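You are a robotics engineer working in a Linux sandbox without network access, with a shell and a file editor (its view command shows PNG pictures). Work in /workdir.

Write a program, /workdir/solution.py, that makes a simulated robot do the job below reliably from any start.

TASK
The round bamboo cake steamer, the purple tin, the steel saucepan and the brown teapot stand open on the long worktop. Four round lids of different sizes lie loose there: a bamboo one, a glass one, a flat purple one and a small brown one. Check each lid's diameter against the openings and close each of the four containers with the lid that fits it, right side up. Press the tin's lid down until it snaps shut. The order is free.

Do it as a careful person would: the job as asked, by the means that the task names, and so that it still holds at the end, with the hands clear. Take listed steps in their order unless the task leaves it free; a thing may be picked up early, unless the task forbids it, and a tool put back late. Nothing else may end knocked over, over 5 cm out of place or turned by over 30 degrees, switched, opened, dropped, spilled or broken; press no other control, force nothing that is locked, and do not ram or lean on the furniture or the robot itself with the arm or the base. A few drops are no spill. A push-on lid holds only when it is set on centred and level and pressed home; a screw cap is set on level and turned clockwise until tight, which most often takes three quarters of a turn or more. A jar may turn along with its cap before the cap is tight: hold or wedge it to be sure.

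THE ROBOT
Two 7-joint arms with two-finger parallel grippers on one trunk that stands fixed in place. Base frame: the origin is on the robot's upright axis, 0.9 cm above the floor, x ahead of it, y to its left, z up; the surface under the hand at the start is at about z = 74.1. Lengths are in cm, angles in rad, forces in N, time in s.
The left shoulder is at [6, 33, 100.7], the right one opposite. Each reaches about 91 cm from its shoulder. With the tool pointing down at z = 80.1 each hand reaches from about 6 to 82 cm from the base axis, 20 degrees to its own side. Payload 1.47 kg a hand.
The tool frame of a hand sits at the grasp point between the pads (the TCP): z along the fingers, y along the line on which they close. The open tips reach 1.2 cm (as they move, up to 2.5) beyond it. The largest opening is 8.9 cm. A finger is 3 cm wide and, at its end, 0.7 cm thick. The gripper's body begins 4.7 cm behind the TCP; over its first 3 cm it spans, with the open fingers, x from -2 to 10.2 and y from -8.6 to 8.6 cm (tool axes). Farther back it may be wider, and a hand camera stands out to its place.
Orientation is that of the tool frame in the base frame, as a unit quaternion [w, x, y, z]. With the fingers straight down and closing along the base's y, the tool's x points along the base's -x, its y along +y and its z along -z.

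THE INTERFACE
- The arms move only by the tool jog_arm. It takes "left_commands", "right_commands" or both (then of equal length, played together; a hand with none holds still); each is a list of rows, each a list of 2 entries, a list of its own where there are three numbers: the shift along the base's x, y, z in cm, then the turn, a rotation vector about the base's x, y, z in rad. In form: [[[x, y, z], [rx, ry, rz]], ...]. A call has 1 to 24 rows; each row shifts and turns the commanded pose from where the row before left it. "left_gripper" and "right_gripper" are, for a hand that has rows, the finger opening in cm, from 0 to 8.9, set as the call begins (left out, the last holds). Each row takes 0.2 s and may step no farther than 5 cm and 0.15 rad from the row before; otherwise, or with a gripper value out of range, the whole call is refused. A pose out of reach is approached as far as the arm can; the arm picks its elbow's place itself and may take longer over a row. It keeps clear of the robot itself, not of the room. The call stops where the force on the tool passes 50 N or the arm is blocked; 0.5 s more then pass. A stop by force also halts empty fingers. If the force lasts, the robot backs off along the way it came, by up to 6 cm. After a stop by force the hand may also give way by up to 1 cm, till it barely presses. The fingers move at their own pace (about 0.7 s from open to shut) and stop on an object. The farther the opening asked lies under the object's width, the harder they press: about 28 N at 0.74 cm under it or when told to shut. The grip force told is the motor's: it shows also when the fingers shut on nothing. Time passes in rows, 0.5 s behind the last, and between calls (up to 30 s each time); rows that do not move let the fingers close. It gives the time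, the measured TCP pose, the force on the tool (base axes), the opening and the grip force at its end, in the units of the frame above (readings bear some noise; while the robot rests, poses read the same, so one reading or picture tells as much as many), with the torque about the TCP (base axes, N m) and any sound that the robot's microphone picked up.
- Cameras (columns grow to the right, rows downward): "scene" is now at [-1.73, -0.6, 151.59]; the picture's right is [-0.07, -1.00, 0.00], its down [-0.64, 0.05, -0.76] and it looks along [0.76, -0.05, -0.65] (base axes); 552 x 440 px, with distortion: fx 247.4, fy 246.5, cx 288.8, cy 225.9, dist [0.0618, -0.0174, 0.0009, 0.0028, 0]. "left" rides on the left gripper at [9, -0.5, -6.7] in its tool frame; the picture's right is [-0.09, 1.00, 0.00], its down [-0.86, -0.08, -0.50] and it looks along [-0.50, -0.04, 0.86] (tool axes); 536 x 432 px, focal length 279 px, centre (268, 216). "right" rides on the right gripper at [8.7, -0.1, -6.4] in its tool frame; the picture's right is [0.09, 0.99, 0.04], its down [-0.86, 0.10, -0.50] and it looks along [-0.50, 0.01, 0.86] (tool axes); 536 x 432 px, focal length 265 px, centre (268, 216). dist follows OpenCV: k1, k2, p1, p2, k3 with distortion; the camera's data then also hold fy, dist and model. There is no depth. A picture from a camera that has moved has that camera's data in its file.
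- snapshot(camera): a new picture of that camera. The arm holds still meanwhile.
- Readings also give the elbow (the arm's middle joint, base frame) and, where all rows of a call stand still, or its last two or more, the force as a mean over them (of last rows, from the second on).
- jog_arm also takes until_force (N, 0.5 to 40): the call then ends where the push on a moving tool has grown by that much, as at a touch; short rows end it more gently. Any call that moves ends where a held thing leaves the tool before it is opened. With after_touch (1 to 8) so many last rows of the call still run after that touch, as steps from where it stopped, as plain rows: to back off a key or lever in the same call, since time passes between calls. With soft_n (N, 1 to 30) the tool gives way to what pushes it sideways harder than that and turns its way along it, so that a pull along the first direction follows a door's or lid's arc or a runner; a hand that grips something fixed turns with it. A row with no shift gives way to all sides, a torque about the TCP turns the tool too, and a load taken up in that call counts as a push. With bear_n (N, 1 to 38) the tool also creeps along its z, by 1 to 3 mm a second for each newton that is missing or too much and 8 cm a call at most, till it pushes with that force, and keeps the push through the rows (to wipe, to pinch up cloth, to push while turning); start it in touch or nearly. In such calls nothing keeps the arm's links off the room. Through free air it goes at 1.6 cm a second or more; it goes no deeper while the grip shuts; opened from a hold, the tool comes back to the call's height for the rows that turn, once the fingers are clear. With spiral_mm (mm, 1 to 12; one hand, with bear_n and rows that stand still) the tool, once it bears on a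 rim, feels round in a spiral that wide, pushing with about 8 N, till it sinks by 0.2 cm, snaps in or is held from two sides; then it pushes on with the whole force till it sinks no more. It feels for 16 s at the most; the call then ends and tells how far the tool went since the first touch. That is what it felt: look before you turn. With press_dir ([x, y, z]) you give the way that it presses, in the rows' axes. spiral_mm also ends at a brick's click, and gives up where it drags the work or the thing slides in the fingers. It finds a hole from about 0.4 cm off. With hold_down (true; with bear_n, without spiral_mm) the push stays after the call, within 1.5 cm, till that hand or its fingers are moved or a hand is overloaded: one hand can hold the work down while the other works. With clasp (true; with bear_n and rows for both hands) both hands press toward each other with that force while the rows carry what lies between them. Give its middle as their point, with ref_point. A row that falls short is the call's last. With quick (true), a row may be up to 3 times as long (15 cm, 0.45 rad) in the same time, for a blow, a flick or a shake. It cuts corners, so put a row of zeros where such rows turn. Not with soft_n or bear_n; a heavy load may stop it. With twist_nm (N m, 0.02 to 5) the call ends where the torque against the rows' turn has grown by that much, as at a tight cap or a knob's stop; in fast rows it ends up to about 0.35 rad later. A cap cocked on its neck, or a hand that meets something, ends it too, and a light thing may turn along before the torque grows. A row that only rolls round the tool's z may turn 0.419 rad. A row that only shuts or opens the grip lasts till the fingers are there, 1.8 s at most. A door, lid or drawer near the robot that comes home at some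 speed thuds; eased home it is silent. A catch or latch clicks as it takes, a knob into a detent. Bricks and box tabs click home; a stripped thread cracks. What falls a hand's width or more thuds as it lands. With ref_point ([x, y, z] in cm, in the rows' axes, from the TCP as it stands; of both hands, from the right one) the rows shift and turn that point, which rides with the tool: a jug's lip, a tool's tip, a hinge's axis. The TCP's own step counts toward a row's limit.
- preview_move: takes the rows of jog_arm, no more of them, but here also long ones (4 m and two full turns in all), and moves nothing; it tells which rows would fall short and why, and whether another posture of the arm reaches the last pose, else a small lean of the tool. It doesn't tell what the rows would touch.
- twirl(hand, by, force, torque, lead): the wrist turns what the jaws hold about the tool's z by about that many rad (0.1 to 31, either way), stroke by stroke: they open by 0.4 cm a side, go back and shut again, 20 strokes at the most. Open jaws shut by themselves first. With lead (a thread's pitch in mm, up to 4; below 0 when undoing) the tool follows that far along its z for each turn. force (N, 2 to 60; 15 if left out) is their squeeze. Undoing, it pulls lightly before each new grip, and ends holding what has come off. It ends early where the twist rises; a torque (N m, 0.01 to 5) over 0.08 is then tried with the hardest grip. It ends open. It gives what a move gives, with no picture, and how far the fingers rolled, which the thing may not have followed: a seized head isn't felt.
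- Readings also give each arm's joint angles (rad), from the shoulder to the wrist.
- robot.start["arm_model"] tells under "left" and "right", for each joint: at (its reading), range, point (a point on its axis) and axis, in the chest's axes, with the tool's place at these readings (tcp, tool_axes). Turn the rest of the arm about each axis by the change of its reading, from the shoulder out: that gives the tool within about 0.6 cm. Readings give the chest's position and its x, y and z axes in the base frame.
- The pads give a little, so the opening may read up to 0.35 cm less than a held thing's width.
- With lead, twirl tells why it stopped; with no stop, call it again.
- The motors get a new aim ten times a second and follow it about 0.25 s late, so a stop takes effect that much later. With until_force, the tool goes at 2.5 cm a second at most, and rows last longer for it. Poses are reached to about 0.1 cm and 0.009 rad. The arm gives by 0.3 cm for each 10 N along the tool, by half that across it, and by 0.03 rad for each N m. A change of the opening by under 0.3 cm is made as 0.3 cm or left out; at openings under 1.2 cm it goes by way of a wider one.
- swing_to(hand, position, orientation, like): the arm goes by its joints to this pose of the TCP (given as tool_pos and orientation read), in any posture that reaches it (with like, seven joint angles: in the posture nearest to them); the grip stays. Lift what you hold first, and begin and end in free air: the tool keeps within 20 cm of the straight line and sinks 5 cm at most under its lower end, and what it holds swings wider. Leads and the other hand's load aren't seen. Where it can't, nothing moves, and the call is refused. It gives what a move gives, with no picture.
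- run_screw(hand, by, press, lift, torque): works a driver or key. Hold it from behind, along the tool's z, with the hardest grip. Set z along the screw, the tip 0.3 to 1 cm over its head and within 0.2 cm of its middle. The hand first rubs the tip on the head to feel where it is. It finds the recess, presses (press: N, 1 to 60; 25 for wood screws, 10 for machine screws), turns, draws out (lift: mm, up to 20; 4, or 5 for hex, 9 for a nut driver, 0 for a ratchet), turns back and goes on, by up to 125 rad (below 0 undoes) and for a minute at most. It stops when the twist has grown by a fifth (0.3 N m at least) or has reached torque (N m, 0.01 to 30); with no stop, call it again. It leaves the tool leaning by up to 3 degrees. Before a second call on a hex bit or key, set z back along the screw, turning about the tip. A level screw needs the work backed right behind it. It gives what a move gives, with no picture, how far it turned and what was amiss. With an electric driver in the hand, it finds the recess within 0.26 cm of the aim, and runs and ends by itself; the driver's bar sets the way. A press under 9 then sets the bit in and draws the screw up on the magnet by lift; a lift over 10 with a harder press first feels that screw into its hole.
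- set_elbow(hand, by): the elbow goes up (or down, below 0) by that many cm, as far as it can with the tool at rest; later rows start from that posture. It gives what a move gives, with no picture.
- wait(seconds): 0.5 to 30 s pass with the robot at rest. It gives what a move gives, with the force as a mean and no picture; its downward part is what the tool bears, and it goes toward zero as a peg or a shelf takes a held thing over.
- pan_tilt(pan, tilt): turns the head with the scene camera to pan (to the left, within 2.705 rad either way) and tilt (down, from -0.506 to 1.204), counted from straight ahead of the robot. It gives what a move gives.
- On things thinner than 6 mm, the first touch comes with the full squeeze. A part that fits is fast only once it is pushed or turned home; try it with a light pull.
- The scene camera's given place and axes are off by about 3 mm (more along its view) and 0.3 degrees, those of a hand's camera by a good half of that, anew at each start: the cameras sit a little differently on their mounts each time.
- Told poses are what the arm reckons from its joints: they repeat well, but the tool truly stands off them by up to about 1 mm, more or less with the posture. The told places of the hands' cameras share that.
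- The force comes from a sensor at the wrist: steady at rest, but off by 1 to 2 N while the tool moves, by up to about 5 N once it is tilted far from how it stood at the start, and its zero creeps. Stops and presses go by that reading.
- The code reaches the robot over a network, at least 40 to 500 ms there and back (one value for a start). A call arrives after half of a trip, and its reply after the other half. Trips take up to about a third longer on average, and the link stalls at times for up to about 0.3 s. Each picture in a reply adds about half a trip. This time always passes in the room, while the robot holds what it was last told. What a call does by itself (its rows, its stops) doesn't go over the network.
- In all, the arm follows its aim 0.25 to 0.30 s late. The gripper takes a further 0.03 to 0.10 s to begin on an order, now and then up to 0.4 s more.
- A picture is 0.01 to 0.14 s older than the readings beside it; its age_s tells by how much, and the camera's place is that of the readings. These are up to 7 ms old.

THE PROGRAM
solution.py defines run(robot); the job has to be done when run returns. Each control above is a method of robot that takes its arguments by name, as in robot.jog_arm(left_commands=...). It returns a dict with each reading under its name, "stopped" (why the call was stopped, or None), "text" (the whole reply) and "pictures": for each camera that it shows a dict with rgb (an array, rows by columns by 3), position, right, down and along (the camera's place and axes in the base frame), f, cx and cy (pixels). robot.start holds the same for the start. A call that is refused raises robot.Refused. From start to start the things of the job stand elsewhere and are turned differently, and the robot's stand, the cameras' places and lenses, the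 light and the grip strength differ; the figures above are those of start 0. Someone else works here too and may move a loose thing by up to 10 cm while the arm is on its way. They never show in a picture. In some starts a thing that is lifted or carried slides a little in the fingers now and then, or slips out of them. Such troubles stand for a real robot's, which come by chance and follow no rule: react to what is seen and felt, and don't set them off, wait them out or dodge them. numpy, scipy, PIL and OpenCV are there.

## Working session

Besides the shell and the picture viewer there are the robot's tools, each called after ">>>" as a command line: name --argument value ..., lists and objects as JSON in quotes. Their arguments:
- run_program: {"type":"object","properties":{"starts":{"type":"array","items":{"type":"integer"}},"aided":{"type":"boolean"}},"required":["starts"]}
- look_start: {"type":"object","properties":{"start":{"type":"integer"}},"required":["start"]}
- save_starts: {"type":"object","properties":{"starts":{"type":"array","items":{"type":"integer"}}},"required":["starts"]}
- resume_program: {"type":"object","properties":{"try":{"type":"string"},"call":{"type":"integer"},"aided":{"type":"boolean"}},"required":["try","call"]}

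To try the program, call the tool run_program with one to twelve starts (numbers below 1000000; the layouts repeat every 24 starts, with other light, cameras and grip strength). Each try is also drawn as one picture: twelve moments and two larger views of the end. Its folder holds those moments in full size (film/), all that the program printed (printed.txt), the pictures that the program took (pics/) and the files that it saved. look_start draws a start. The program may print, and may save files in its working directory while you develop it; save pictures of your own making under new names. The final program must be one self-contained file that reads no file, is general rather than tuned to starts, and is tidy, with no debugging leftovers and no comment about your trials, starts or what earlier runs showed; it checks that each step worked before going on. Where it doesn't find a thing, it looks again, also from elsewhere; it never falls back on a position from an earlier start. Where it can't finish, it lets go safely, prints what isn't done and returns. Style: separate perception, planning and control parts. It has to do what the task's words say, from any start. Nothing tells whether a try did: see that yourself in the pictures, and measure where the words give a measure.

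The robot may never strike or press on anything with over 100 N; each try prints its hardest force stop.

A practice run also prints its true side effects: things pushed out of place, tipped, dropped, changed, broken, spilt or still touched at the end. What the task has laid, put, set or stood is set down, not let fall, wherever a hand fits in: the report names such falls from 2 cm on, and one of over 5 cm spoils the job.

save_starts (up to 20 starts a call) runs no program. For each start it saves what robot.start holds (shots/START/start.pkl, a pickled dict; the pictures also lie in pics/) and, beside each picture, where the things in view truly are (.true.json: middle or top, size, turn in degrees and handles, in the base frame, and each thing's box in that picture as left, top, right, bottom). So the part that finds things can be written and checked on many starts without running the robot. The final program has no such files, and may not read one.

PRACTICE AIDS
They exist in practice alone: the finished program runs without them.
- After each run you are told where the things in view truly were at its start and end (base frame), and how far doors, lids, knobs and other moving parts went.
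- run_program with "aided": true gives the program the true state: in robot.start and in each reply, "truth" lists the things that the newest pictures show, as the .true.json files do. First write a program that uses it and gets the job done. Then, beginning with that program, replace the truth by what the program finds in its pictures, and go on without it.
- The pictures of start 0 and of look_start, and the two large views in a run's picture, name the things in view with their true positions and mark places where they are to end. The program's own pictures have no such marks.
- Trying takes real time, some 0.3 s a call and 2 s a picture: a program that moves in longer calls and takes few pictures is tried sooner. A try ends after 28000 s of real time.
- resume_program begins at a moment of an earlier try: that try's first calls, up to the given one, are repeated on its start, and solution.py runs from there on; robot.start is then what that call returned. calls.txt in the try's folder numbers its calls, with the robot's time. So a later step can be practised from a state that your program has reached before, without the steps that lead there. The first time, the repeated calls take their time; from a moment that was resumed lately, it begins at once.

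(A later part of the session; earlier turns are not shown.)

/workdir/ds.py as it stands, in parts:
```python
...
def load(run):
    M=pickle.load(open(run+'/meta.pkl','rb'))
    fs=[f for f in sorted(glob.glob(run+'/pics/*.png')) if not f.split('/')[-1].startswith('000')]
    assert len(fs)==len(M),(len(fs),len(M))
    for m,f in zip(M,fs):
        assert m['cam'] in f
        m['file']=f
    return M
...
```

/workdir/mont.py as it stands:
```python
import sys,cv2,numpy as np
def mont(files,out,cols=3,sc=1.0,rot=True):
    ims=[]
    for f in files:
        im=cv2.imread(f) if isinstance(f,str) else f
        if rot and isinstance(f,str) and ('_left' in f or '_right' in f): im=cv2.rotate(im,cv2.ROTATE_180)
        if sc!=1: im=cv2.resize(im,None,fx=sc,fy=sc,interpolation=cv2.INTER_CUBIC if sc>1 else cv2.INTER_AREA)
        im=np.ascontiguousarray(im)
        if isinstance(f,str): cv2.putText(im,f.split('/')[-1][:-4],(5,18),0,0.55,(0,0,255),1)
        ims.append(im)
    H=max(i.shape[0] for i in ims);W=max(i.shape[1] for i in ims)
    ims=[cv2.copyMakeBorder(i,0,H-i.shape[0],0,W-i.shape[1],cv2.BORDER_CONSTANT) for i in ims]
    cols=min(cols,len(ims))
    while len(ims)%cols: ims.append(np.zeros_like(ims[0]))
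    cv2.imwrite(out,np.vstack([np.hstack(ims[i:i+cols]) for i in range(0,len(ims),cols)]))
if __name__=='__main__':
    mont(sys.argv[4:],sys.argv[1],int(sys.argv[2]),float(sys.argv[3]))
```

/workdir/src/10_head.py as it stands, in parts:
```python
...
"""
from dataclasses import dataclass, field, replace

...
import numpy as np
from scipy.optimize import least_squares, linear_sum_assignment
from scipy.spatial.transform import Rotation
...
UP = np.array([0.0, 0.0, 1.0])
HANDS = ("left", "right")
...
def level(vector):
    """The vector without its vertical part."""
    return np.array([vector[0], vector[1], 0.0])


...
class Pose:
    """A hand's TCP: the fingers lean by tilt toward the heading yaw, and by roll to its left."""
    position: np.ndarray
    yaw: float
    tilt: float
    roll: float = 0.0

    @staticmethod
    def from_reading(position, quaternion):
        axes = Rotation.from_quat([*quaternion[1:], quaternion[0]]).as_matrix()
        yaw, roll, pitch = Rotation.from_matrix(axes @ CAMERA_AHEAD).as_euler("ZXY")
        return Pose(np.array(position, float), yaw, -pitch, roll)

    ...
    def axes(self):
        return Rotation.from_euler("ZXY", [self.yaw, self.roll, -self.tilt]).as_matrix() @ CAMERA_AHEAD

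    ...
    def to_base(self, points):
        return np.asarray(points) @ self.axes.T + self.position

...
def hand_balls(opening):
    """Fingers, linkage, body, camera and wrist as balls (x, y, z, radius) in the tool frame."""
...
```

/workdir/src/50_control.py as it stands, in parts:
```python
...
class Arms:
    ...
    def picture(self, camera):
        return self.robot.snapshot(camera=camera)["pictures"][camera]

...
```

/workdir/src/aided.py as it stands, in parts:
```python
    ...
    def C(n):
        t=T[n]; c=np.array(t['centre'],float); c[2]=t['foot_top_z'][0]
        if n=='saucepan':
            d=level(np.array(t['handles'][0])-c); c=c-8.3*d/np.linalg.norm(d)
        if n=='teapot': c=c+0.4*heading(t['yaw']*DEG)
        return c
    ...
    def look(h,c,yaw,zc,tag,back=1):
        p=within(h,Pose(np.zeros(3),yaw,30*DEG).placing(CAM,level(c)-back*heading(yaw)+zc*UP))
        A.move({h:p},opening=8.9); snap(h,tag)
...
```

```bash
cd /workdir; cat > src/20_things.py <<'EOF'
# ------------------------------------------------------------------ the things

# Tints: weights of red, green and blue.
LIGHT = (0.33, 0.34, 0.33)
DARK = (-0.33, -0.34, -0.33)
YELLOW = (0.9, 0.4, -1.0)
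ORANGE = (1.3, -0.2, -0.8)
UNLIT_CLAY = (-1.0, -0.3, 0.3)
PALE = (0.0, 1.0, 0.0)
PURPLE = (0.4, -1.3, 1.2)


@dataclass(frozen=True)
class Ring:
    """A circle round a thing's axis where a tint ends on the way outward, or shows as a thin line."""
    radius: float
    height: float
    tint: tuple
    line: bool = False


@dataclass(frozen=True)
class Kind:
    """The usual shape of a thing. Its first ring is a lid's edge or a container's rim."""
    name: str
    rings: tuple


STEAMER = Kind("steamer", (Ring(10.0, 7.1, YELLOW), Ring(9.3, 7.1, DARK)))
SAUCEPAN = Kind("saucepan", (Ring(8.85, 9.3, LIGHT),))
TEAPOT = Kind("teapot", (Ring(3.85, 11.7, UNLIT_CLAY),))
TIN = Kind("tin", (Ring(5.8, 16.8, LIGHT, line=True),))
BAMBOO_LID = Kind("bamboo lid", (Ring(10.0, 3.0, YELLOW),))
GLASS_LID = Kind("glass lid", (Ring(9.0, 1.0, LIGHT), Ring(7.95, 1.2, DARK)))
BROWN_LID = Kind("brown lid", (Ring(4.3, 0.9, ORANGE),))
PURPLE_LID = Kind("purple lid", (Ring(6.4, 1.2, PURPLE), Ring(5.6, 1.2, PALE)))


@dataclass(frozen=True)
class Thing:
    """A thing as it was seen: the middle of its first ring, its size against the usual one, its lean."""
    kind: Kind
    centre: np.ndarray
    scale: float = 1.0
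    lean: tuple = (0.0, 0.0)
    support: float = 0.0    # the share of its outline in view that showed as an edge

    @property
    def radius(self):
        return self.scale * self.kind.rings[0].radius

    @property
    def foot(self):
        return self.centre - self.scale * self.kind.rings[0].height * UP

    def circle(self, radius, height, angles):
        """Points of a circle round its axis; radius and height are those at the usual size."""
        around = radius * np.column_stack([np.cos(angles), np.sin(angles)])
        rise = height - self.kind.rings[0].height
        lean = np.asarray(self.lean)
        return self.centre + self.scale * np.column_stack([around + rise * lean, rise - around @ lean])


EOF
cat > src/30_perception.py <<'EOF'
# ------------------------------------------------------------------ perception

AROUND = np.linspace(0, 2 * np.pi, 120, endpoint=False)
MOUNT_ERROR = 0.25      # how far two cameras may disagree about a place
EDGE_ERROR = 2.0        # pixels; generous, since the errors of neighbouring edge points go together


class View:
    """A picture, the camera that took it, and which parts of it are hidden by the robot."""

    def __init__(self, camera, picture):
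        self.camera = camera
        self.position = np.array(picture["position"], float)
        self.axes = np.array([picture[axis] for axis in ("right", "down", "along")], float)
        self.focal = np.array([picture["f"], picture.get("fy", picture["f"])], float)
        self.middle = np.array([picture["cx"], picture["cy"]], float) - 0.5
        self.distortion = np.array(picture.get("dist", np.zeros(5)), float)
        rgb = np.asarray(picture["rgb"], np.float32)
        self.colours = cv2.GaussianBlur(rgb / max(np.percentile(rgb, 99), 1.0), (0, 0), 0.7).astype(np.float32)
        self.clear = np.ones(rgb.shape[:2], np.float32)

    def project(self, points):
        local = (np.asarray(points) - self.position) @ self.axes.T
        x, y = np.moveaxis(local[..., :2] / np.maximum(local[..., 2:], 0.1), -1, 0)
        k1, k2, p1, p2, k3 = self.distortion
        r2 = np.minimum(x * x + y * y, 3.0)
        radial = 1 + r2 * (k1 + r2 * (k2 + r2 * k3))
        bent = [x * radial + 2 * p1 * x * y + p2 * (r2 + 2 * x * x),
                y * radial + 2 * p2 * x * y + p1 * (r2 + 2 * y * y)]
        return np.stack(bent, -1) * self.focal + self.middle

    def rays(self, pixels):
        """Unit vectors along which these pixels look."""
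        bent = ((pixels - self.middle) / self.focal).reshape(-1, 1, 2)
        flat = cv2.undistortPoints(bent, np.eye(3), self.distortion).reshape(-1, 2)
        rays = np.column_stack([flat, np.ones(len(flat))]) @ self.axes
        return rays / np.linalg.norm(rays, axis=1, keepdims=True)

    def on_level(self, pixels, z):
        """Where these pixels' rays meet the level plane at this height."""
        rays = self.rays(pixels)
        return self.position + rays * (z - self.position[2]) / np.minimum(rays[:, 2:], -0.01)

    def hide_balls(self, centres, radii):
        rows, columns = self.clear.shape
        grid = np.mgrid[1.5:rows:4, 1.5:columns:4][::-1]
        offsets = centres - self.position
        tangents = np.sum(offsets ** 2, axis=1) - radii ** 2
        outside = tangents > 0
        hit = self.rays(grid.reshape(2, -1).T) @ offsets[outside].T > np.sqrt(tangents[outside])
        free = ~hit.any(axis=1).reshape(grid.shape[1:])
        self.clear *= cv2.resize(free.astype(np.float32), (columns, rows))

    def hide_hull(self, points):
        pixels = np.clip(self.project(points), -1e4, 1e4).astype(np.int32)
        cv2.fillConvexPoly(self.clear, cv2.convexHull(pixels), 0.0)

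    def colours_at(self, pixels):
        return self._read(self.colours, pixels).reshape(*pixels.shape[:-1], 3)

    def shows(self, pixels):
        return self._read(self.clear, pixels).reshape(pixels.shape[:-1]) > 0.9

    @staticmethod
    def _read(layer, pixels):
        return cv2.remap(layer, pixels.reshape(len(pixels), -1, 2).astype(np.float32), None, cv2.INTER_LINEAR)

    @cached_property
    def edges(self):
        """The pixels on edges, and the directions in which the edges run there."""
        dx, dy = (cv2.Scharr(self.colours, -1, *order, scale=1 / 32) for order in ((1, 0), (0, 1)))
        grain = max(np.median(np.hypot(dx, dy).max(axis=2)), 0.003)
        thin = cv2.Canny(*((d / grain * 100).astype(np.int16) for d in (dx, dy)), 200, 350, L2gradient=True)
        rows, columns = np.nonzero((thin > 0) & (self.clear > 0.9))
        cos2, sin2 = (cv2.GaussianBlur(part.sum(axis=2), (0, 0), 1.5)[rows, columns]
                      for part in (dx * dx - dy * dy, 2 * dx * dy))
        across = np.arctan2(sin2, cos2) / 2
        return np.column_stack([columns, rows]).astype(float), np.column_stack([-np.sin(across), np.cos(across)])


@dataclass
class Trace:
    """The edge points that one view shows near one ring."""
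    view: View
    ring: Ring
    angles: np.ndarray
    pixels: np.ndarray
    normals: np.ndarray
    in_view: int

    def misses(self, thing):
        expected = self.view.project(thing.circle(self.ring.radius, self.ring.height, self.angles))
        return np.sum((expected - self.pixels) * self.normals, axis=1)


def trace_ring(view, thing, ring, leeway):
    """Find the ring's edge within the leeway of where the thing is thought to be."""
    pixels = view.project(thing.circle(ring.radius, ring.height, AROUND))
    tangents = np.roll(pixels, -1, axis=0) - np.roll(pixels, 1, axis=0)
    normals = tangents[:, ::-1] * [-1, 1] / np.maximum(np.linalg.norm(tangents, axis=1, keepdims=True), 1e-6)
    reach = max(leeway * view.focal[0] / np.linalg.norm(thing.centre - view.position), 2.0)
    steps = np.arange(-np.ceil(reach) - 3, np.ceil(reach) + 3.1, 0.5)
    spokes = pixels[:, None] + steps[:, None] * normals[:, None]
    profiles = gaussian_filter1d(view.colours_at(spokes) @ ring.tint, 0.7, axis=0, mode="wrap")
    strength = -gaussian_filter1d(profiles, 2.0 if ring.line else 1.4, axis=1, order=1 + ring.line,
                                  mode="nearest", truncate=6) * (8 if ring.line else 2)
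    before, here, after = strength[:, :-2], strength[:, 1:-1], strength[:, 2:]
    steps = steps[1:-1]
    peaks = here * ((here >= before) & (here > after) & (np.abs(steps) <= reach))
    best = (np.arange(len(AROUND)), np.argmax(peaks * np.exp(-(steps / reach) ** 2), axis=1))
    between = 0.25 * (after[best] - before[best]) / np.maximum(2 * here[best] - before[best] - after[best], 1e-9)
    in_view = view.shows(spokes[:, 1:-1][:, np.abs(steps) <= 2]).all(axis=1)
    good = in_view & (peaks[best] > 0.01)
    found = pixels + (steps[best[1]] + between)[:, None] * normals
    return Trace(view, ring, AROUND[good], found[good], normals[good], int(in_view.sum()))


def fit(guess, views, leeway=1.0, height=0.5, size=0.01, lean=0.0):
    """Fit a thing's rings to the views. Height, size and lean tell how unsure the guess is of these.

    Each camera may see the thing in a slightly different place; the result lies between them.
    """
    cameras = sorted({view.camera for view in views})
    spreads = np.array([5.0, 5.0, height, size, lean, lean, *[MOUNT_ERROR * (len(cameras) > 1)] * 3 * len(cameras)])
    unknowns = np.flatnonzero(spreads)

    def placed(state, camera=None):
        change = state * spreads
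        shift = change[6:].reshape(-1, 3)[cameras.index(camera)] if camera else 0.0
        return replace(guess, centre=guess.centre + change[:3] + shift, scale=guess.scale + change[3],
                       lean=tuple(change[4:6]))

    def misses(state):
        return np.concatenate([trace.misses(placed(state, trace.view.camera)) for trace in traces])

    state = np.zeros(len(spreads))
    for share, tolerance in ((1.0, 3.0), (0.6, 1.5), (0.3, 0.8), (0.0, 0.6), (0.0, 0.6)):
        traces = [trace_ring(view, placed(state, view.camera), ring, share * leeway)
                  for view in views for ring in guess.kind.rings]
        for _ in range(2):
            miss = misses(state)
            slopes = np.column_stack([(misses(state + 1e-3 * unit) - miss) / 1e-3
                                      for unit in np.eye(len(state))[unknowns]])
            step = np.zeros(len(unknowns))
            for _ in range(4):
                weighted = slopes.T / (1 + ((miss + slopes @ step) / tolerance) ** 2) / EDGE_ERROR ** 2
                step = -np.linalg.solve(weighted @ slopes + np.eye(len(step)), weighted @ miss + state[unknowns])
            state[unknowns] += step
    in_view = max(sum(trace.in_view for trace in traces), len(AROUND) / 4)
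    return replace(placed(state), support=np.sum(np.abs(misses(state)) < 0.8) / in_view)


EOF
sed -i 's/^from dataclasses import dataclass, field, replace/from dataclasses import dataclass, replace\nfrom functools import cached_property/; s/^from scipy.optimize import least_squares, linear_sum_assignment/from scipy.ndimage import gaussian_filter1d\nfrom scipy.optimize import linear_sum_assignment/' src/10_head.py
cat > pv.py <<'EOF'
import glob,ds,os
from mont import mont
exec(''.join(open(f).read() for f in sorted(glob.glob('/workdir/src/[1-4]*.py'))))
np.set_printoptions(precision=2,suppress=True,linewidth=200)
KINDS={'steamer lid':BAMBOO_LID,'bamboo steamer':STEAMER,'saucepan lid':GLASS_LID,'saucepan':SAUCEPAN,'teapot lid':BROWN_LID,'teapot':TEAPOT,'tin lid':PURPLE_LID,'purple milk powder tin':TIN}
NAME={v:k for k,v in KINDS.items()}
RUNS=[r for r in sorted(glob.glob('runs/009_*')+glob.glob('runs/011_*'))]
def view(m):
    v=View(m['cam'],ds.pic(m)); s=m['state']
    for h in HANDS:
        p=Pose.from_reading(s[h+'_tool_pos'],s[h+'_orientation']); b=hand_balls(s[h+'_grip_width'])
        v.hide_balls(p.to_base(b[:,:3]),b[:,3])
    v.file=m['file']
    return v
def true(m,n):
    k=KINDS[n]; return Thing(k,ds.C(m['truth'],n)+k.rings[0].height*UP)
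def draw(v,things=(),sc=1,crop=None,mask=True):
    im=cv2.imread(v.file)
    if mask: im[v.clear<0.9]=im[v.clear<0.9]*0.7+np.array([0,0,70])
    im=cv2.resize(im,None,fx=sc,fy=sc,interpolation=cv2.INTER_CUBIC)
    for t in things:
        for r in t.kind.rings:
            for p in v.project(t.circle(r.radius,r.height,AROUND[::2])):
                if abs(p).max()<2000: cv2.circle(im,tuple(np.round(((p+.5)*sc-.5)*16).astype(int)),12,(0,255,0),-1,cv2.LINE_AA,4)
    if crop:
        c=(v.project(things[0].centre)*sc); im=cv2.getRectSubPix(im,(crop,crop),(float(round(c[0])),float(round(c[1]))))
    return im
EOF
python -c "
from pv import *
M=ds.load('runs/011_start4');M2=ds.load('runs/011_start9')
mont([draw(view(M[i])) for i in (5,12,28,44,63,40)]+[draw(view(M2[i])) for i in (5,44,64)],'v/a.png',3,1,False)
"
```

```text
(no output)
```

View /workdir/v/a.png

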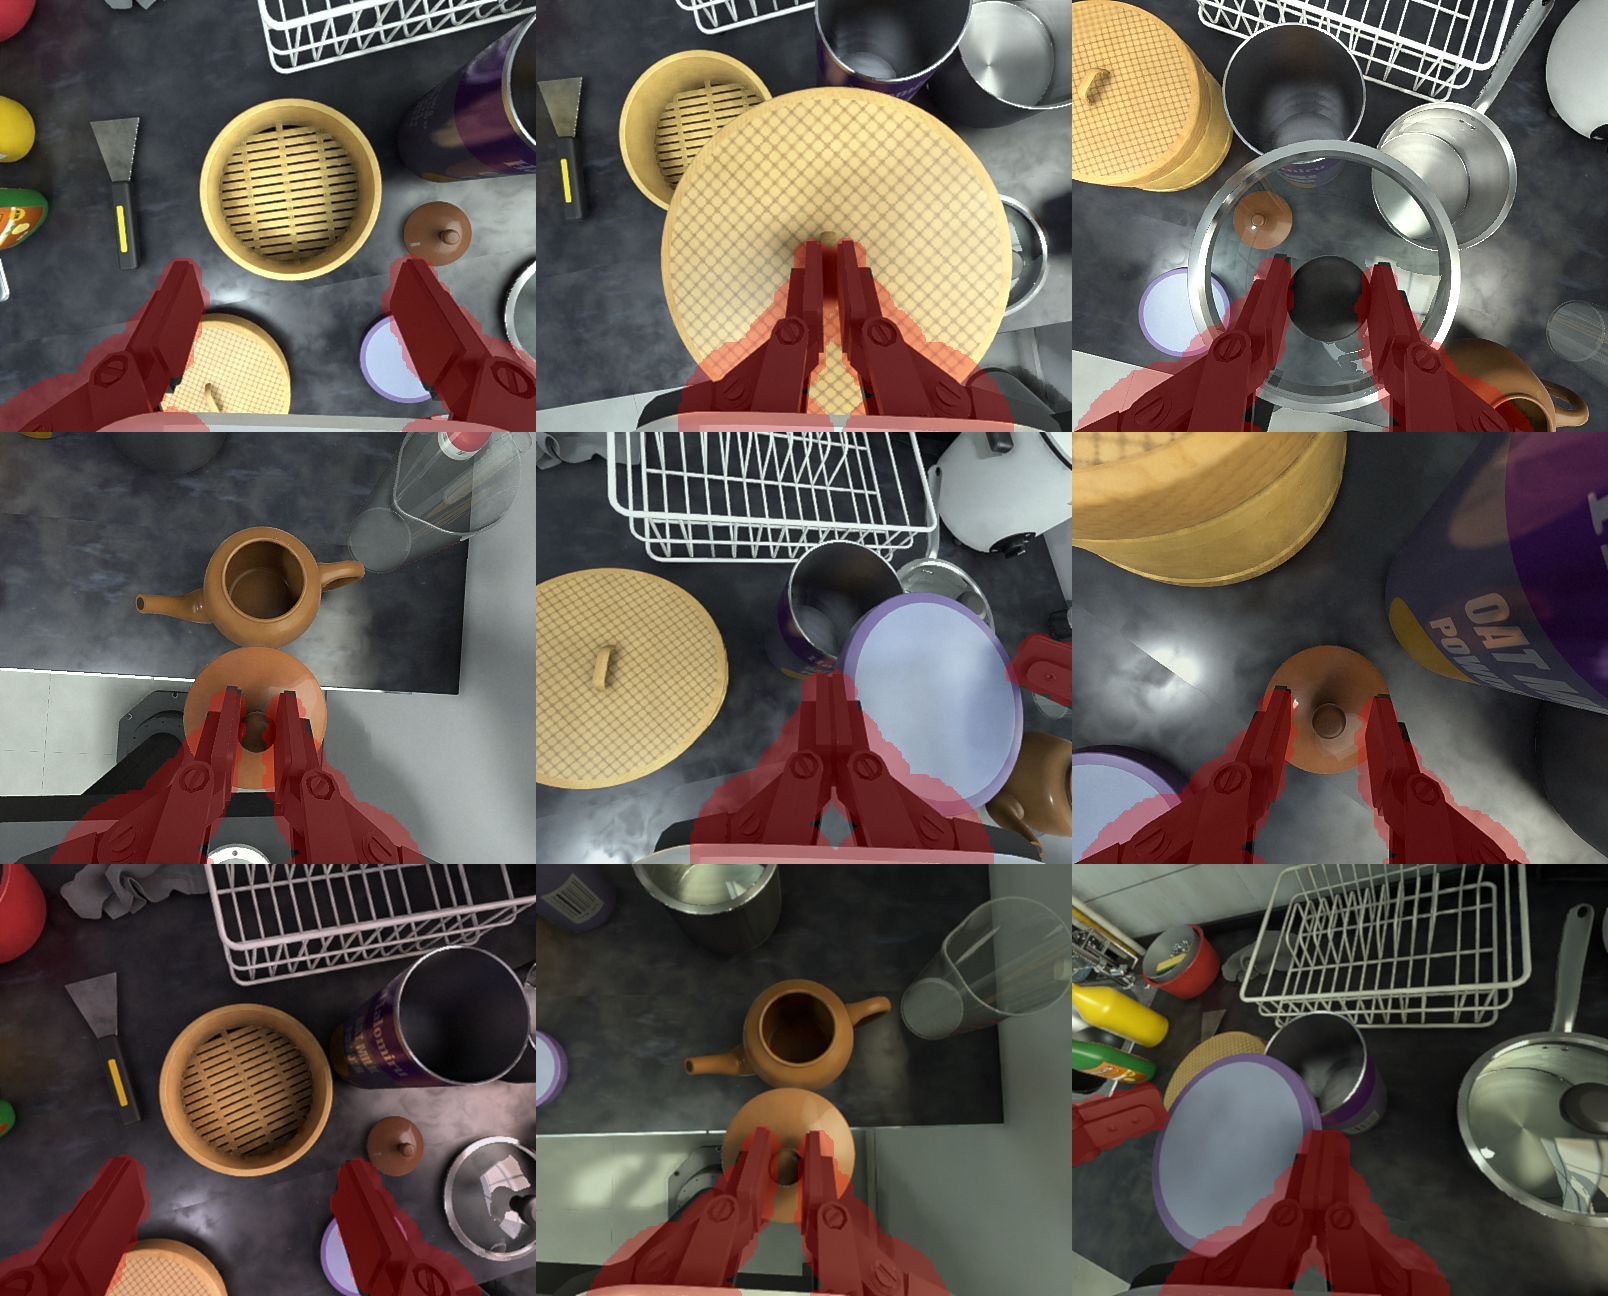

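```bash
cd /workdir; cat > t1.py <<'EOF'
from pv import *
import time
res={}
t0=time.time()
for r in RUNS:
    M=ds.load(r); S=[m for m in M if m['tag']=='survey' and m['cam']!='scene']; V=[view(m) for m in S]
    for n,k in KINDS.items():
        for i,ring in enumerate(k.rings):
            k1=replace(k,rings=(ring,)); t=Thing(k1,ds.C(S[-1]['truth'],n)+ring.height*UP)
            f=fit(t,V,0.5,1.0,0.05)
            res.setdefault((n,i),[]).append([*(f.centre-t.centre),f.radius,f.support])
print(time.time()-t0)
for k,v in res.items():
    v=np.array(v); print(k,'med',np.median(v,0),'sd',v.std(0),'minsup',v[:,4].min().round(2))
EOF
python t1.py
```

```text
5.305455446243286
('steamer lid', 0) med [-0.06 -0.08  0.04 10.03  0.92] sd [0.12 0.15 0.23 0.02 0.08] minsup 0.71
('bamboo steamer', 0) med [-0.03 -0.15 -0.07 10.03  0.82] sd [0.1  0.11 0.24 0.02 0.09] minsup 0.59
('bamboo steamer', 1) med [-0.02 -0.16 -0.08  9.17  0.91] sd [0.1  0.11 0.23 0.02 0.1 ] minsup 0.66
('saucepan lid', 0) med [-0.   -0.09  0.01  8.97  0.83] sd [0.13 0.14 0.23 0.02 0.09] minsup 0.63
('saucepan lid', 1) med [-0.04 -0.14 -0.29  7.95  0.8 ] sd [0.12 0.15 0.24 0.01 0.07] minsup 0.65
('saucepan', 0) med [-0.07 -0.15 -0.12  8.96  0.95] sd [0.1  0.18 0.26 0.03 0.05] minsup 0.81
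('teapot lid', 0) med [-0.01 -0.08  0.02  4.31  1.  ] sd [0.1  0.14 0.23 0.02 0.01] minsup 0.98
('teapot', 0) med [ 0.03 -0.05 -0.13  3.85  1.  ] sd [0.18 0.17 0.22 0.02 0.01] minsup 0.98
('tin lid', 0) med [-0.03 -0.13 -0.06  6.39  0.96] sd [0.11 0.12 0.22 0.02 0.04] minsup 0.86
('tin lid', 1) med [ 0.   -0.07  0.04  5.6   1.  ] sd [0.11 0.13 0.23 0.02 0.06] minsup 0.77
('purple milk powder tin', 0) med [-0.03 -0.07 -0.09  5.79  0.96] sd [0.12 0.15 0.22 0.02 0.03] minsup 0.89
```

```bash
cd /workdir; python - <<'EOF'
import re
s=open('src/20_things.py').read()
s=s.replace('Ring(10.0, 7.1, YELLOW), Ring(9.3, 7.1, DARK)','Ring(10.03, 7.05, YELLOW), Ring(9.17, 7.05, DARK)')
s=s.replace('Ring(8.85, 9.3, LIGHT)','Ring(8.95, 9.2, LIGHT)').replace('Ring(3.85, 11.7,','Ring(3.85, 11.6,').replace('Ring(5.8, 16.8,','Ring(5.79, 16.75,')
s=s.replace('Ring(10.0, 3.0, YELLOW)','Ring(10.03, 3.0, YELLOW)').replace('Ring(9.0, 1.0, LIGHT), Ring(7.95, 1.2, DARK)','Ring(8.97, 1.0, LIGHT), Ring(7.95, 0.9, DARK)').replace('Ring(6.4, 1.2, PURPLE)','Ring(6.39, 1.1, PURPLE)')
open('src/20_things.py','w').write(s)
EOF
cat > t2.py <<'EOF'
from pv import *
res={}
PAIRS=[('steamer lid','bamboo steamer'),('saucepan lid','saucepan'),('teapot lid','teapot'),('tin lid','purple milk powder tin')]
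for r in RUNS:
    M=ds.load(r); S=[m for m in M if m['tag']=='survey' and m['cam']!='scene']; V=[view(m) for m in S]
    sc={n:fit(true(S[-1],n),V,0.5,1.0,0.05).scale for n in KINDS}
    for lid,box in PAIRS:
        A=[m for m in M if m['tag']=='ahead '+lid]
        B=[m for m in M if m['tag'] in('box '+box,'box '+lid)]
        L=[m for m in M if m['tag']=='low '+lid]
        if not L: continue
        def f(ms,n,hide=None):
            vs=[view(m) for m in ms]
            if hide:
                for v in vs: v.hide_hull(np.vstack([hide.circle(hide.kind.rings[0].radius+0.2,h,AROUND) for h in (0,hide.kind.rings[0].height)]))
            t=true(ms[-1],n); g=fit(replace(t,scale=sc[n]),vs,0.6,1.0,0.002); return g,g.centre-t.centre
        la,ela=f(A,lid); ll,ell=f(L,lid); ba,eba=f(A,box,la); bt,ebt=f(B,box)
        res.setdefault(lid,[]).append([*(eba-ell),*(ebt-ell),*(ela-ell),la.support,ll.support,ba.support,bt.support])
for k,v in res.items():
    v=np.array(v); print(k); print(v); print('med',np.median(v,0),'\nsd ',v.std(0))
EOF
python t2.py
```

```text
steamer lid
[[ 0.12 -0.09 -0.18  0.09 -0.02 -0.09 -0.    0.01 -0.03  0.95  1.    0.8   0.79]
 [ 0.   -0.15 -0.05  0.01 -0.11  0.03 -0.01 -0.13 -0.    0.99  0.99  1.    1.  ]
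 [ 0.03  0.11 -0.03  0.01  0.1  -0.02  0.04 -0.02  0.    1.    1.    1.    0.91]
 [ 0.11 -0.12 -0.06  0.07 -0.08 -0.04  0.08 -0.05  0.    0.97  0.94  0.97  0.96]
 [ 0.13  0.01 -0.04  0.06  0.01  0.01  0.01  0.   -0.04  0.99  1.    0.96  0.82]
 [ 0.08 -0.02 -0.21 -0.03 -0.1  -0.15  0.   -0.12 -0.01  0.93  0.94  0.84  0.82]
 [-0.07 -0.02  0.02  0.01 -0.03  0.11  0.01  0.03  0.01  0.87  1.    0.99  0.93]
 [ 0.06 -0.02  0.06 -0.01 -0.01  0.02 -0.05 -0.04  0.    0.92  1.    1.    1.  ]
 [ 0.03 -0.03 -0.1   0.03 -0.07 -0.08  0.03 -0.06 -0.04  0.88  1.    1.    1.  ]
 [ 0.08  0.06 -0.02  0.04 -0.01 -0.01 -0.02  0.1  -0.02  0.86  0.98  0.96  0.94]]
med [ 0.07 -0.02 -0.04  0.02 -0.02 -0.02  0.01 -0.03 -0.    0.94  1.    0.98  0.94] 
sd  [0.06 0.07 0.08 0.04 0.06 0.07 0.03 0.07 0.02 0.05 0.02 0.07 0.08]
saucepan lid
[[-0.03  0.12 -0.37 -0.05  0.16 -0.47  0.02  0.25 -0.39  0.72  0.4   1.    0.96]
 [ 0.17 -0.03  0.09  0.06 -0.04 -0.06  0.25 -0.24  0.39  0.37  0.76  0.97  0.96]
 [-0.1  -0.07 -0.11 -0.1  -0.07 -0.11 -0.   -0.11 -0.05  0.96  0.94  0.99  0.98]
 [-0.1  -0.02  0.04 -0.09  0.01 -0.01  0.02 -0.01  0.02  0.77  0.8   0.97  0.91]
 [-0.04  0.11  0.08 -0.07  0.07  0.02 -0.1  -0.04  0.01  0.64  0.74  0.97  0.93]
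 [-0.15 -0.05 -0.07 -0.09 -0.07 -0.04  0.08  0.02 -0.05  0.86  0.97  1.    0.98]
 [-0.11 -0.07 -0.05 -0.08 -0.06 -0.04  0.22 -0.25  0.3   0.42  0.78  1.    0.92]
 [-0.09 -0.09 -0.05  0.   -0.07 -0.07  0.07  0.07 -0.01  0.74  0.76  0.96  0.96]
 [-0.12 -0.05 -0.5  -0.07  0.05 -0.62 -0.1   0.08 -0.35  0.71  0.47  0.95  0.95]
 [-0.09 -0.05 -0.07 -0.07 -0.07 -0.14  0.05 -0.03 -0.03  0.71  0.85  0.97  0.93]]
med [-0.1  -0.05 -0.06 -0.07 -0.05 -0.06  0.03 -0.02 -0.02  0.72  0.77  0.97  0.95] 
sd  [0.09 0.07 0.18 0.05 0.08 0.2  0.11 0.14 0.23 0.17 0.17 0.02 0.02]
teapot lid
[[ 0.05  0.03  0.14  0.08 -0.01  0.16  0.01  0.09  0.01  0.96  0.54  1.    1.  ]
 [ 0.04 -0.08  0.23  0.08 -0.01  0.16  0.08 -0.13  0.15  0.99  0.91  0.91  0.93]
 [ 0.06  0.14  0.11  0.08  0.11  0.11  0.03  0.04  0.07  0.97  0.92  1.    1.  ]
 [-0.05  0.03  0.47  0.01  0.07  0.47  0.02  0.04  0.12  1.    0.76  0.99  1.  ]
 [ 0.02  0.03  0.05  0.01  0.01 -0.04 -0.02 -0.07  0.06  1.    0.84  1.    0.97]
 [ 0.   -0.06  0.3   0.07 -0.02  0.33  0.06 -0.05  0.14  0.95  0.86  1.    0.98]
 [-0.07  0.05  0.27  0.    0.08  0.2  -0.04  0.04  0.09  0.99  0.85  1.    1.  ]
 [-0.06  0.07  0.15 -0.02  0.09  0.15  0.06  0.03  0.06  1.    0.56  1.    1.  ]]
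med [0.01 0.03 0.19 0.04 0.04 0.16 0.02 0.03 0.08 0.99 0.85 1.   1.  ] 
sd  [0.05 0.07 0.12 0.04 0.05 0.14 0.04 0.07 0.04 0.02 0.14 0.03 0.02]
tin lid
[[-0.04 -0.04  0.16 -0.02 -0.02  0.17  0.02 -0.    0.01  0.93  0.83  1.    1.  ]
 [-0.16 -0.12  0.1  -0.12 -0.11  0.07 -0.01 -0.01 -0.02  0.9   0.88  0.97  0.97]
 [ 0.03 -0.51  0.18  0.07 -0.46  0.31  0.03 -0.16  0.06  0.33  0.36  0.97  0.85]
 [-0.08 -0.1   0.08 -0.04 -0.07  0.1   0.04 -0.06  0.04  0.87  0.78  0.97  0.98]
 [-0.01  0.01 -0.07  0.    0.04 -0.01  0.01  0.03  0.05  0.92  0.87  0.99  0.98]
 [-0.05  0.07  0.1  -0.04  0.07  0.07  0.08  0.06  0.01  0.93  0.89  0.97  0.98]]
med [-0.04 -0.07  0.1  -0.03 -0.05  0.09  0.02 -0.01  0.03  0.91  0.85  0.97  0.98] 
sd  [0.06 0.19 0.08 0.06 0.18 0.1  0.03 0.07 0.03 0.22 0.19 0.01 0.05]
```

```bash
cd /workdir; cat > t3.py <<'EOF'
from pv import *
import sys
def polar(v,t,r0,r1,h,n=540,m=80):
    a=np.linspace(-np.pi,np.pi,n); P=np.stack([v.project(t.circle(r,h,a)) for r in np.linspace(r1,r0,m)])
    im=cv2.remap(cv2.imread(v.file),P.astype(np.float32),None,cv2.INTER_CUBIC)
    for r in np.arange(np.ceil(r0*2)/2,r1,0.5): im[int(round((r1-r)/(r1-r0)*(m-1))),:12 if r%1==0 else 5]=(0,255,0)
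    im[0]=(0,0,255)
    return im
if __name__=='__main__':
  ims=[]
  for r in RUNS:
    M=ds.load(r); lid='saucepan lid'
    for tag in ('near2','ahead','low'):
      for m in M:
        if m['tag']==tag+' '+lid and (tag!='near2' or m is [x for x in M if x['tag']==m['tag']][-1]):
            v=view(m); t=true(m,lid); g=fit(t,[v],0.6,1.0,0.002); ims.append(polar(v,g,7.2,9.7,1.0,m=110))
  mont(ims,'v/a.png',3,1,False)
EOF
python t3.py
```

```text
(no output)
```

View /workdir/v/a.png

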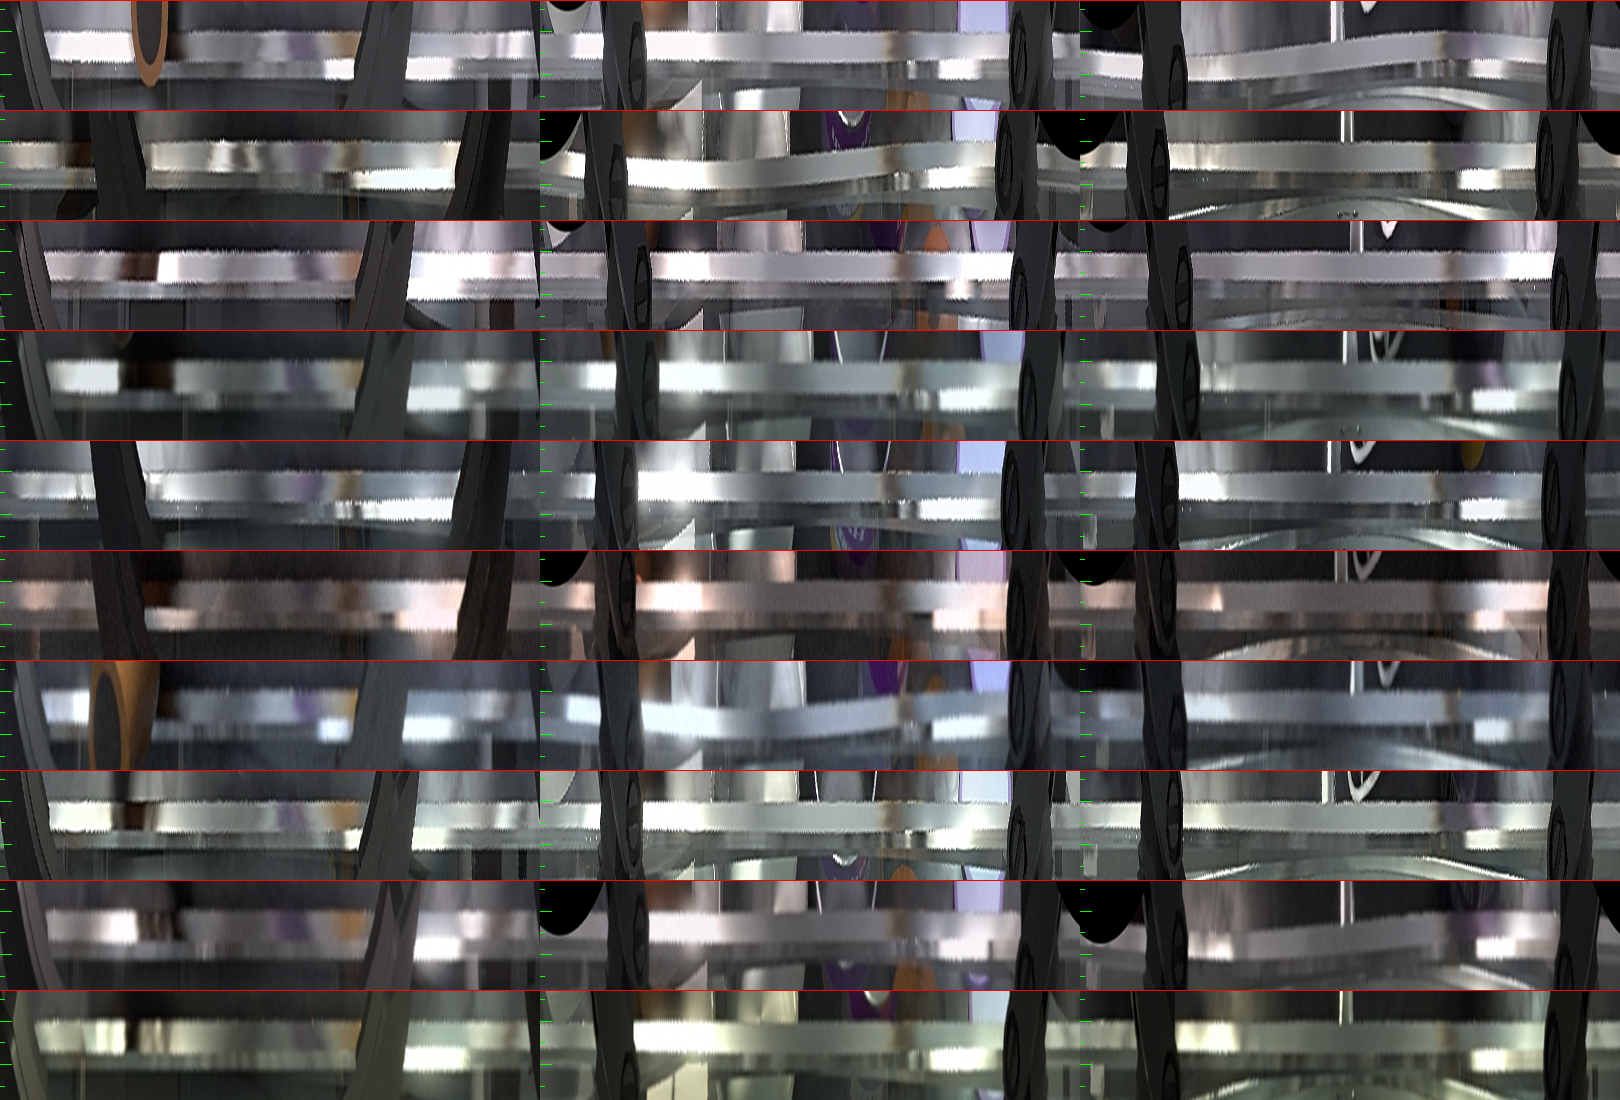

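```bash
cd /workdir; python - <<'EOF'
s=open('src/30_perception.py').read()
i=s.index('@dataclass\nclass Trace:')
s=s[:i]+'''class Trace:
    """What one view shows along short spokes across one ring of a thing: the edge points near it."""

    def __init__(self, view, thing, ring, leeway):
        self.view, self.ring = view, ring
        self.pixels = self._pixels(thing)
        tangents = np.roll(self.pixels, -1, axis=0) - np.roll(self.pixels, 1, axis=0)
        self.outward = tangents[:, ::-1] * [-1, 1] / (np.linalg.norm(tangents, axis=1, keepdims=True) + 1e-9)
        self.reach = max(leeway * view.pixels_per_cm(thing.centre), 2.0)
        self.steps = np.arange(-np.ceil(self.reach) - 3, np.ceil(self.reach) + 3.1, 0.5)
        spokes = self.pixels[:, None] + self.steps[:, None] * self.outward[:, None]
        self.in_view = view.shows(spokes[:, np.abs(self.steps) <= 2]).all(axis=1)
        colours = gaussian_filter1d(view.colours_at(spokes), 0.7, axis=0, mode="wrap")
        if ring.line:
            change = -8 * gaussian_filter1d(colours, 2.0, axis=1, order=2, mode="nearest", truncate=6)
        else:
            change = -2 * gaussian_filter1d(colours, 1.4, axis=1, order=1, mode="nearest")
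        strength = change @ ring.tint if ring.tint else np.sqrt(np.mean(change ** 2, axis=2))
        self.strength = np.maximum(strength, 0) * view.shows(spokes)

    def _pixels(self, thing):
        return self.view.project(thing.circle(self.ring.radius, self.ring.height))

    def crossings(self, thing):
        """How far out, in pixels, this thing's ring would cross each spoke."""
        return np.sum((self._pixels(thing) - self.pixels) * self.outward, axis=1)

    @cached_property
    def edge(self):
        """Which spokes cross an edge, and how far out."""
        before, here, after = self.strength[:, :-2], self.strength[:, 1:-1], self.strength[:, 2:]
        steps = self.steps[1:-1]
        peaks = here * ((here >= before) & (here > after) & (np.abs(steps) <= self.reach))
        best = (np.arange(len(peaks)), np.argmax(peaks * np.exp(-(steps / self.reach) ** 2), axis=1))
        between = (after[best] - before[best]) / np.maximum(2 * here[best] - before[best] - after[best], 1e-9)
        return self.in_view & (peaks[best] > FAINTEST_EDGE), steps[best[1]] + between / 4

    def misses(self, thing):
        found, places = self.edge
        return (self.crossings(thing) - places)[found]


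def align(view, thing, leeway):
    """The thing, shifted and sized within the leeway so that its rings meet the most edges in the view."""
    grid = np.mgrid[-8:9, -8:9, -4:5].reshape(3, -1).T
    cell = leeway / 8

    def changed(cells):
        return replace(thing, centre=thing.centre + cell * level(cells),
                       scale=thing.scale * (1 + cell * cells[2] / thing.radius))

    scores = -0.02 * np.sum(grid ** 2, axis=1)
    for ring in thing.kind.rings:
        trace = Trace(view, thing, ring, 2 * leeway)
        edginess = gaussian_filter1d(trace.strength ** 2 / (trace.strength ** 2 + 9 * FAINTEST_EDGE ** 2),
                                     0.5 + cell * view.pixels_per_cm(thing.centre), axis=1)
        crossings = grid @ np.array([trace.crossings(changed(unit)) for unit in np.eye(3)])
        columns = np.clip(np.round(2 * (crossings - trace.steps[0])), 0, len(trace.steps) - 1).astype(int)
        scores += edginess[np.arange(len(edginess)), columns].sum(axis=1)
    return changed(grid[np.argmax(scores)])


def fit(guess, views, leeway=0.8, height=0.5, size=0.002, lean=0.0):
    """Fit a thing's rings to the views. Height, size and lean tell how unsure the guess is of these.

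    Each camera may see the thing in a slightly different place; the result lies between them.
    """
    cameras = sorted({view.camera for view in views})
    spreads = np.array([5.0, 5.0, height, size, lean, lean, *[MOUNT_ERROR * (len(cameras) > 1)] * 3 * len(cameras)])
    unknowns = np.flatnonzero(spreads)

    def placed(state, camera=None):
        change = state * spreads
        shift = change[6:].reshape(-1, 3)[cameras.index(camera)] if camera else 0.0
        return replace(guess, centre=guess.centre + change[:3] + shift, scale=guess.scale + change[3],
                       lean=tuple(change[4:6]))

    def misses(state):
        things = {camera: placed(state, camera) for camera in cameras}
        return np.concatenate([trace.misses(things[trace.view.camera]) for trace in traces])

    state = np.zeros(len(spreads))
    expected = [align(view, guess, leeway) for view in views]
    widest = 0.15 + lean * guess.radius
    for share, tolerance in ((1.0, 2.0), (0.7, 1.2), (0.4, 0.8), (0.0, 0.6)):
        traces = [Trace(view, thing, ring, share * widest)
                  for view, thing in zip(views, expected) for ring in guess.kind.rings]
        for _ in range(2):
            miss = misses(state)
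            slopes = np.column_stack([(misses(state + 1e-3 * unit) - miss) / 1e-3
                                      for unit in np.eye(len(state))[unknowns]])
            step = np.zeros(len(unknowns))
            for slack in tolerance * np.array([4, 2, 1, 1]):
                weighted = slopes.T / (1 + ((miss + slopes @ step) / slack) ** 2) / EDGE_ERROR ** 2
                step = -np.linalg.solve(weighted @ slopes + np.eye(len(step)), weighted @ miss + state[unknowns])
            state[unknowns] += step
        expected = [placed(state, view.camera) for view in views]
    in_view = max(sum(trace.in_view.sum() for trace in traces), len(AROUND) / 4)
    return replace(placed(state), support=np.sum(np.abs(misses(state)) < 0.8) / in_view)


'''
s=s.replace('AROUND = np.linspace(0, 2 * np.pi, 120, endpoint=False)\n','FAINTEST_EDGE = 0.01    # the change of colour in a pixel, where white is 1\n')
s=s.replace('''    def rays(self, pixels):''','''    def pixels_per_cm(self, point):
        return self.focal[0] / max(np.linalg.norm(point - self.position), 5.0)

    def rays(self, pixels):''')
open('src/30_perception.py','w').write(s)
s=open('src/20_things.py').read()
s=s.replace('# Tints:','AROUND = np.linspace(0, 2 * np.pi, 120, endpoint=False)\n\n# Tints:')
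s=s.replace('def circle(self, radius, height, angles):','def circle(self, radius, height, angles=AROUND):')
s=s.replace('Ring(8.97, 1.0, LIGHT), Ring(7.95, 0.9, DARK)','Ring(8.97, 1.0), Ring(8.35, 1.2), Ring(7.95, 0.9, DARK)')
s=s.replace('    tint: tuple\n','    tint: tuple = None    # without one, any change of colour counts\n')
open('src/20_things.py','w').write(s)
EOF
cat > t4.py <<'EOF'
# calibrate secondary rings relative to first in close views
from pv import *
def cal(n,tags):
    k=KINDS[n]; out={}
    for r in RUNS:
        M=ds.load(r)
        for cam in HANDS:
            ms=[m for m in M if m['cam']==cam and m['tag'] in tags and m['truth'][n]['tilt']==0]
            if len(ms)<2: continue
            vs=[]
            for m in ms:
                v=view(m); t=true(m,n); g=fit(t,[v],0.8,1.0,0.0001); 
                k1=replace(k,rings=k.rings[:1]); g=fit(replace(g,kind=k1),[v],0.1,1.0,0.0001)
                if g.support>0.6 and v.shows(v.project(g.circle(g.radius,k.rings[0].height))).mean()>.5: v.position=v.position-g.foot; vs.append(v)
            for i,ring in enumerate(k.rings):
                if len(vs)<3: continue
                f=fit(Thing(replace(k,rings=(ring,)),ring.height*UP),vs,0.1,1.0,0.05); out.setdefault(i,[]).append([*f.centre,f.radius,f.support])
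    for i,v in out.items(): v=np.array(v); print(n,i,len(v),np.median(v,0),v.std(0))
l='saucepan lid'; cal(l,['survey']+[t+' '+l for t in('high','near','near2','shut','ahead','low')])
l='tin lid'; cal(l,['survey']+[t+' '+l for t in('near','down','shut','ahead','low')])
EOF
python t4.py; python t2.py | grep -A12 "saucepan lid\|tin lid"
```

```text
saucepan lid 0 10 [-0.    0.    1.    8.97  0.97] [0.   0.   0.   0.   0.04]
saucepan lid 1 10 [0.03 0.01 1.39 8.13 0.79] [0.01 0.01 0.05 0.03 0.08]
saucepan lid 2 10 [-0.01 -0.01  1.05  7.86  0.81] [0.01 0.01 0.04 0.03 0.04]
tin lid 0 16 [0.   0.   1.1  6.39 0.97] [0.   0.   0.   0.   0.04]
tin lid 1 16 [0.01 0.02 1.2  5.63 1.  ] [0.01 0.04 0.02 0.01 0.04]
saucepan lid
[[-0.03 -0.12  0.07 -0.04 -0.07 -0.03  0.03  0.02  0.07  0.53  0.51  1.    0.96]
 [ 0.18 -0.03  0.06  0.07 -0.04 -0.09  0.1  -0.02  0.06  0.5   0.43  0.97  0.96]
 [-0.1  -0.07 -0.14 -0.1  -0.07 -0.14  0.   -0.11 -0.04  0.64  0.62  0.99  0.98]
 [-0.1  -0.02 -0.01 -0.08  0.01 -0.05  0.   -0.03  0.    0.51  0.53  0.97  0.91]
 [-0.05  0.12  0.02 -0.07  0.07 -0.04 -0.11 -0.04 -0.01  0.41  0.47  0.97  0.93]
 [-0.17 -0.04 -0.11 -0.1  -0.06 -0.08  0.08  0.02 -0.04  0.53  0.62  1.    0.97]
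 [-0.09 -0.05 -0.06 -0.06 -0.05 -0.06 -0.   -0.1   0.03  0.4   0.42  1.    0.92]
 [-0.08 -0.09 -0.08  0.01 -0.08 -0.11  0.09  0.06 -0.    0.52  0.47  0.96  0.96]
 [-0.01 -0.25 -0.14  0.04 -0.16 -0.27  0.   -0.14  0.05  0.53  0.38  0.95  0.95]
 [-0.08 -0.04 -0.11 -0.07 -0.06 -0.17  0.03 -0.02 -0.05  0.45  0.53  0.98  0.94]]
med [-0.08 -0.05 -0.07 -0.07 -0.06 -0.08  0.02 -0.03  0.    0.51  0.49  0.98  0.95] 
sd  [0.09 0.09 0.08 0.06 0.06 0.07 0.06 0.06 0.04 0.07 0.08 0.02 0.02]
--
tin lid
[[-0.04 -0.03  0.17 -0.02 -0.01  0.17  0.02  0.    0.01  0.93  0.83  1.    1.  ]
 [-0.15 -0.12  0.1  -0.12 -0.11  0.07 -0.01 -0.01 -0.02  0.91  0.89  0.97  0.97]
 [-0.   -0.46  0.25  0.04 -0.41  0.38  0.03  0.01 -0.09  0.29  0.37  0.97  0.85]
 [-0.08 -0.1   0.09 -0.03 -0.08  0.11  0.04 -0.07  0.05  0.88  0.79  0.97  0.98]
 [-0.01  0.01 -0.07  0.01  0.05 -0.01  0.01  0.04  0.05  0.93  0.85  0.99  0.98]
 [-0.05  0.07  0.11 -0.04  0.07  0.08  0.08  0.06  0.01  0.93  0.89  0.97  0.98]]
med [-0.04 -0.07  0.1  -0.02 -0.05  0.09  0.02  0.    0.01  0.92  0.84  0.97  0.98] 
sd  [0.05 0.17 0.1  0.05 0.16 0.12 0.03 0.04 0.05 0.23 0.18 0.01 0.05]
```

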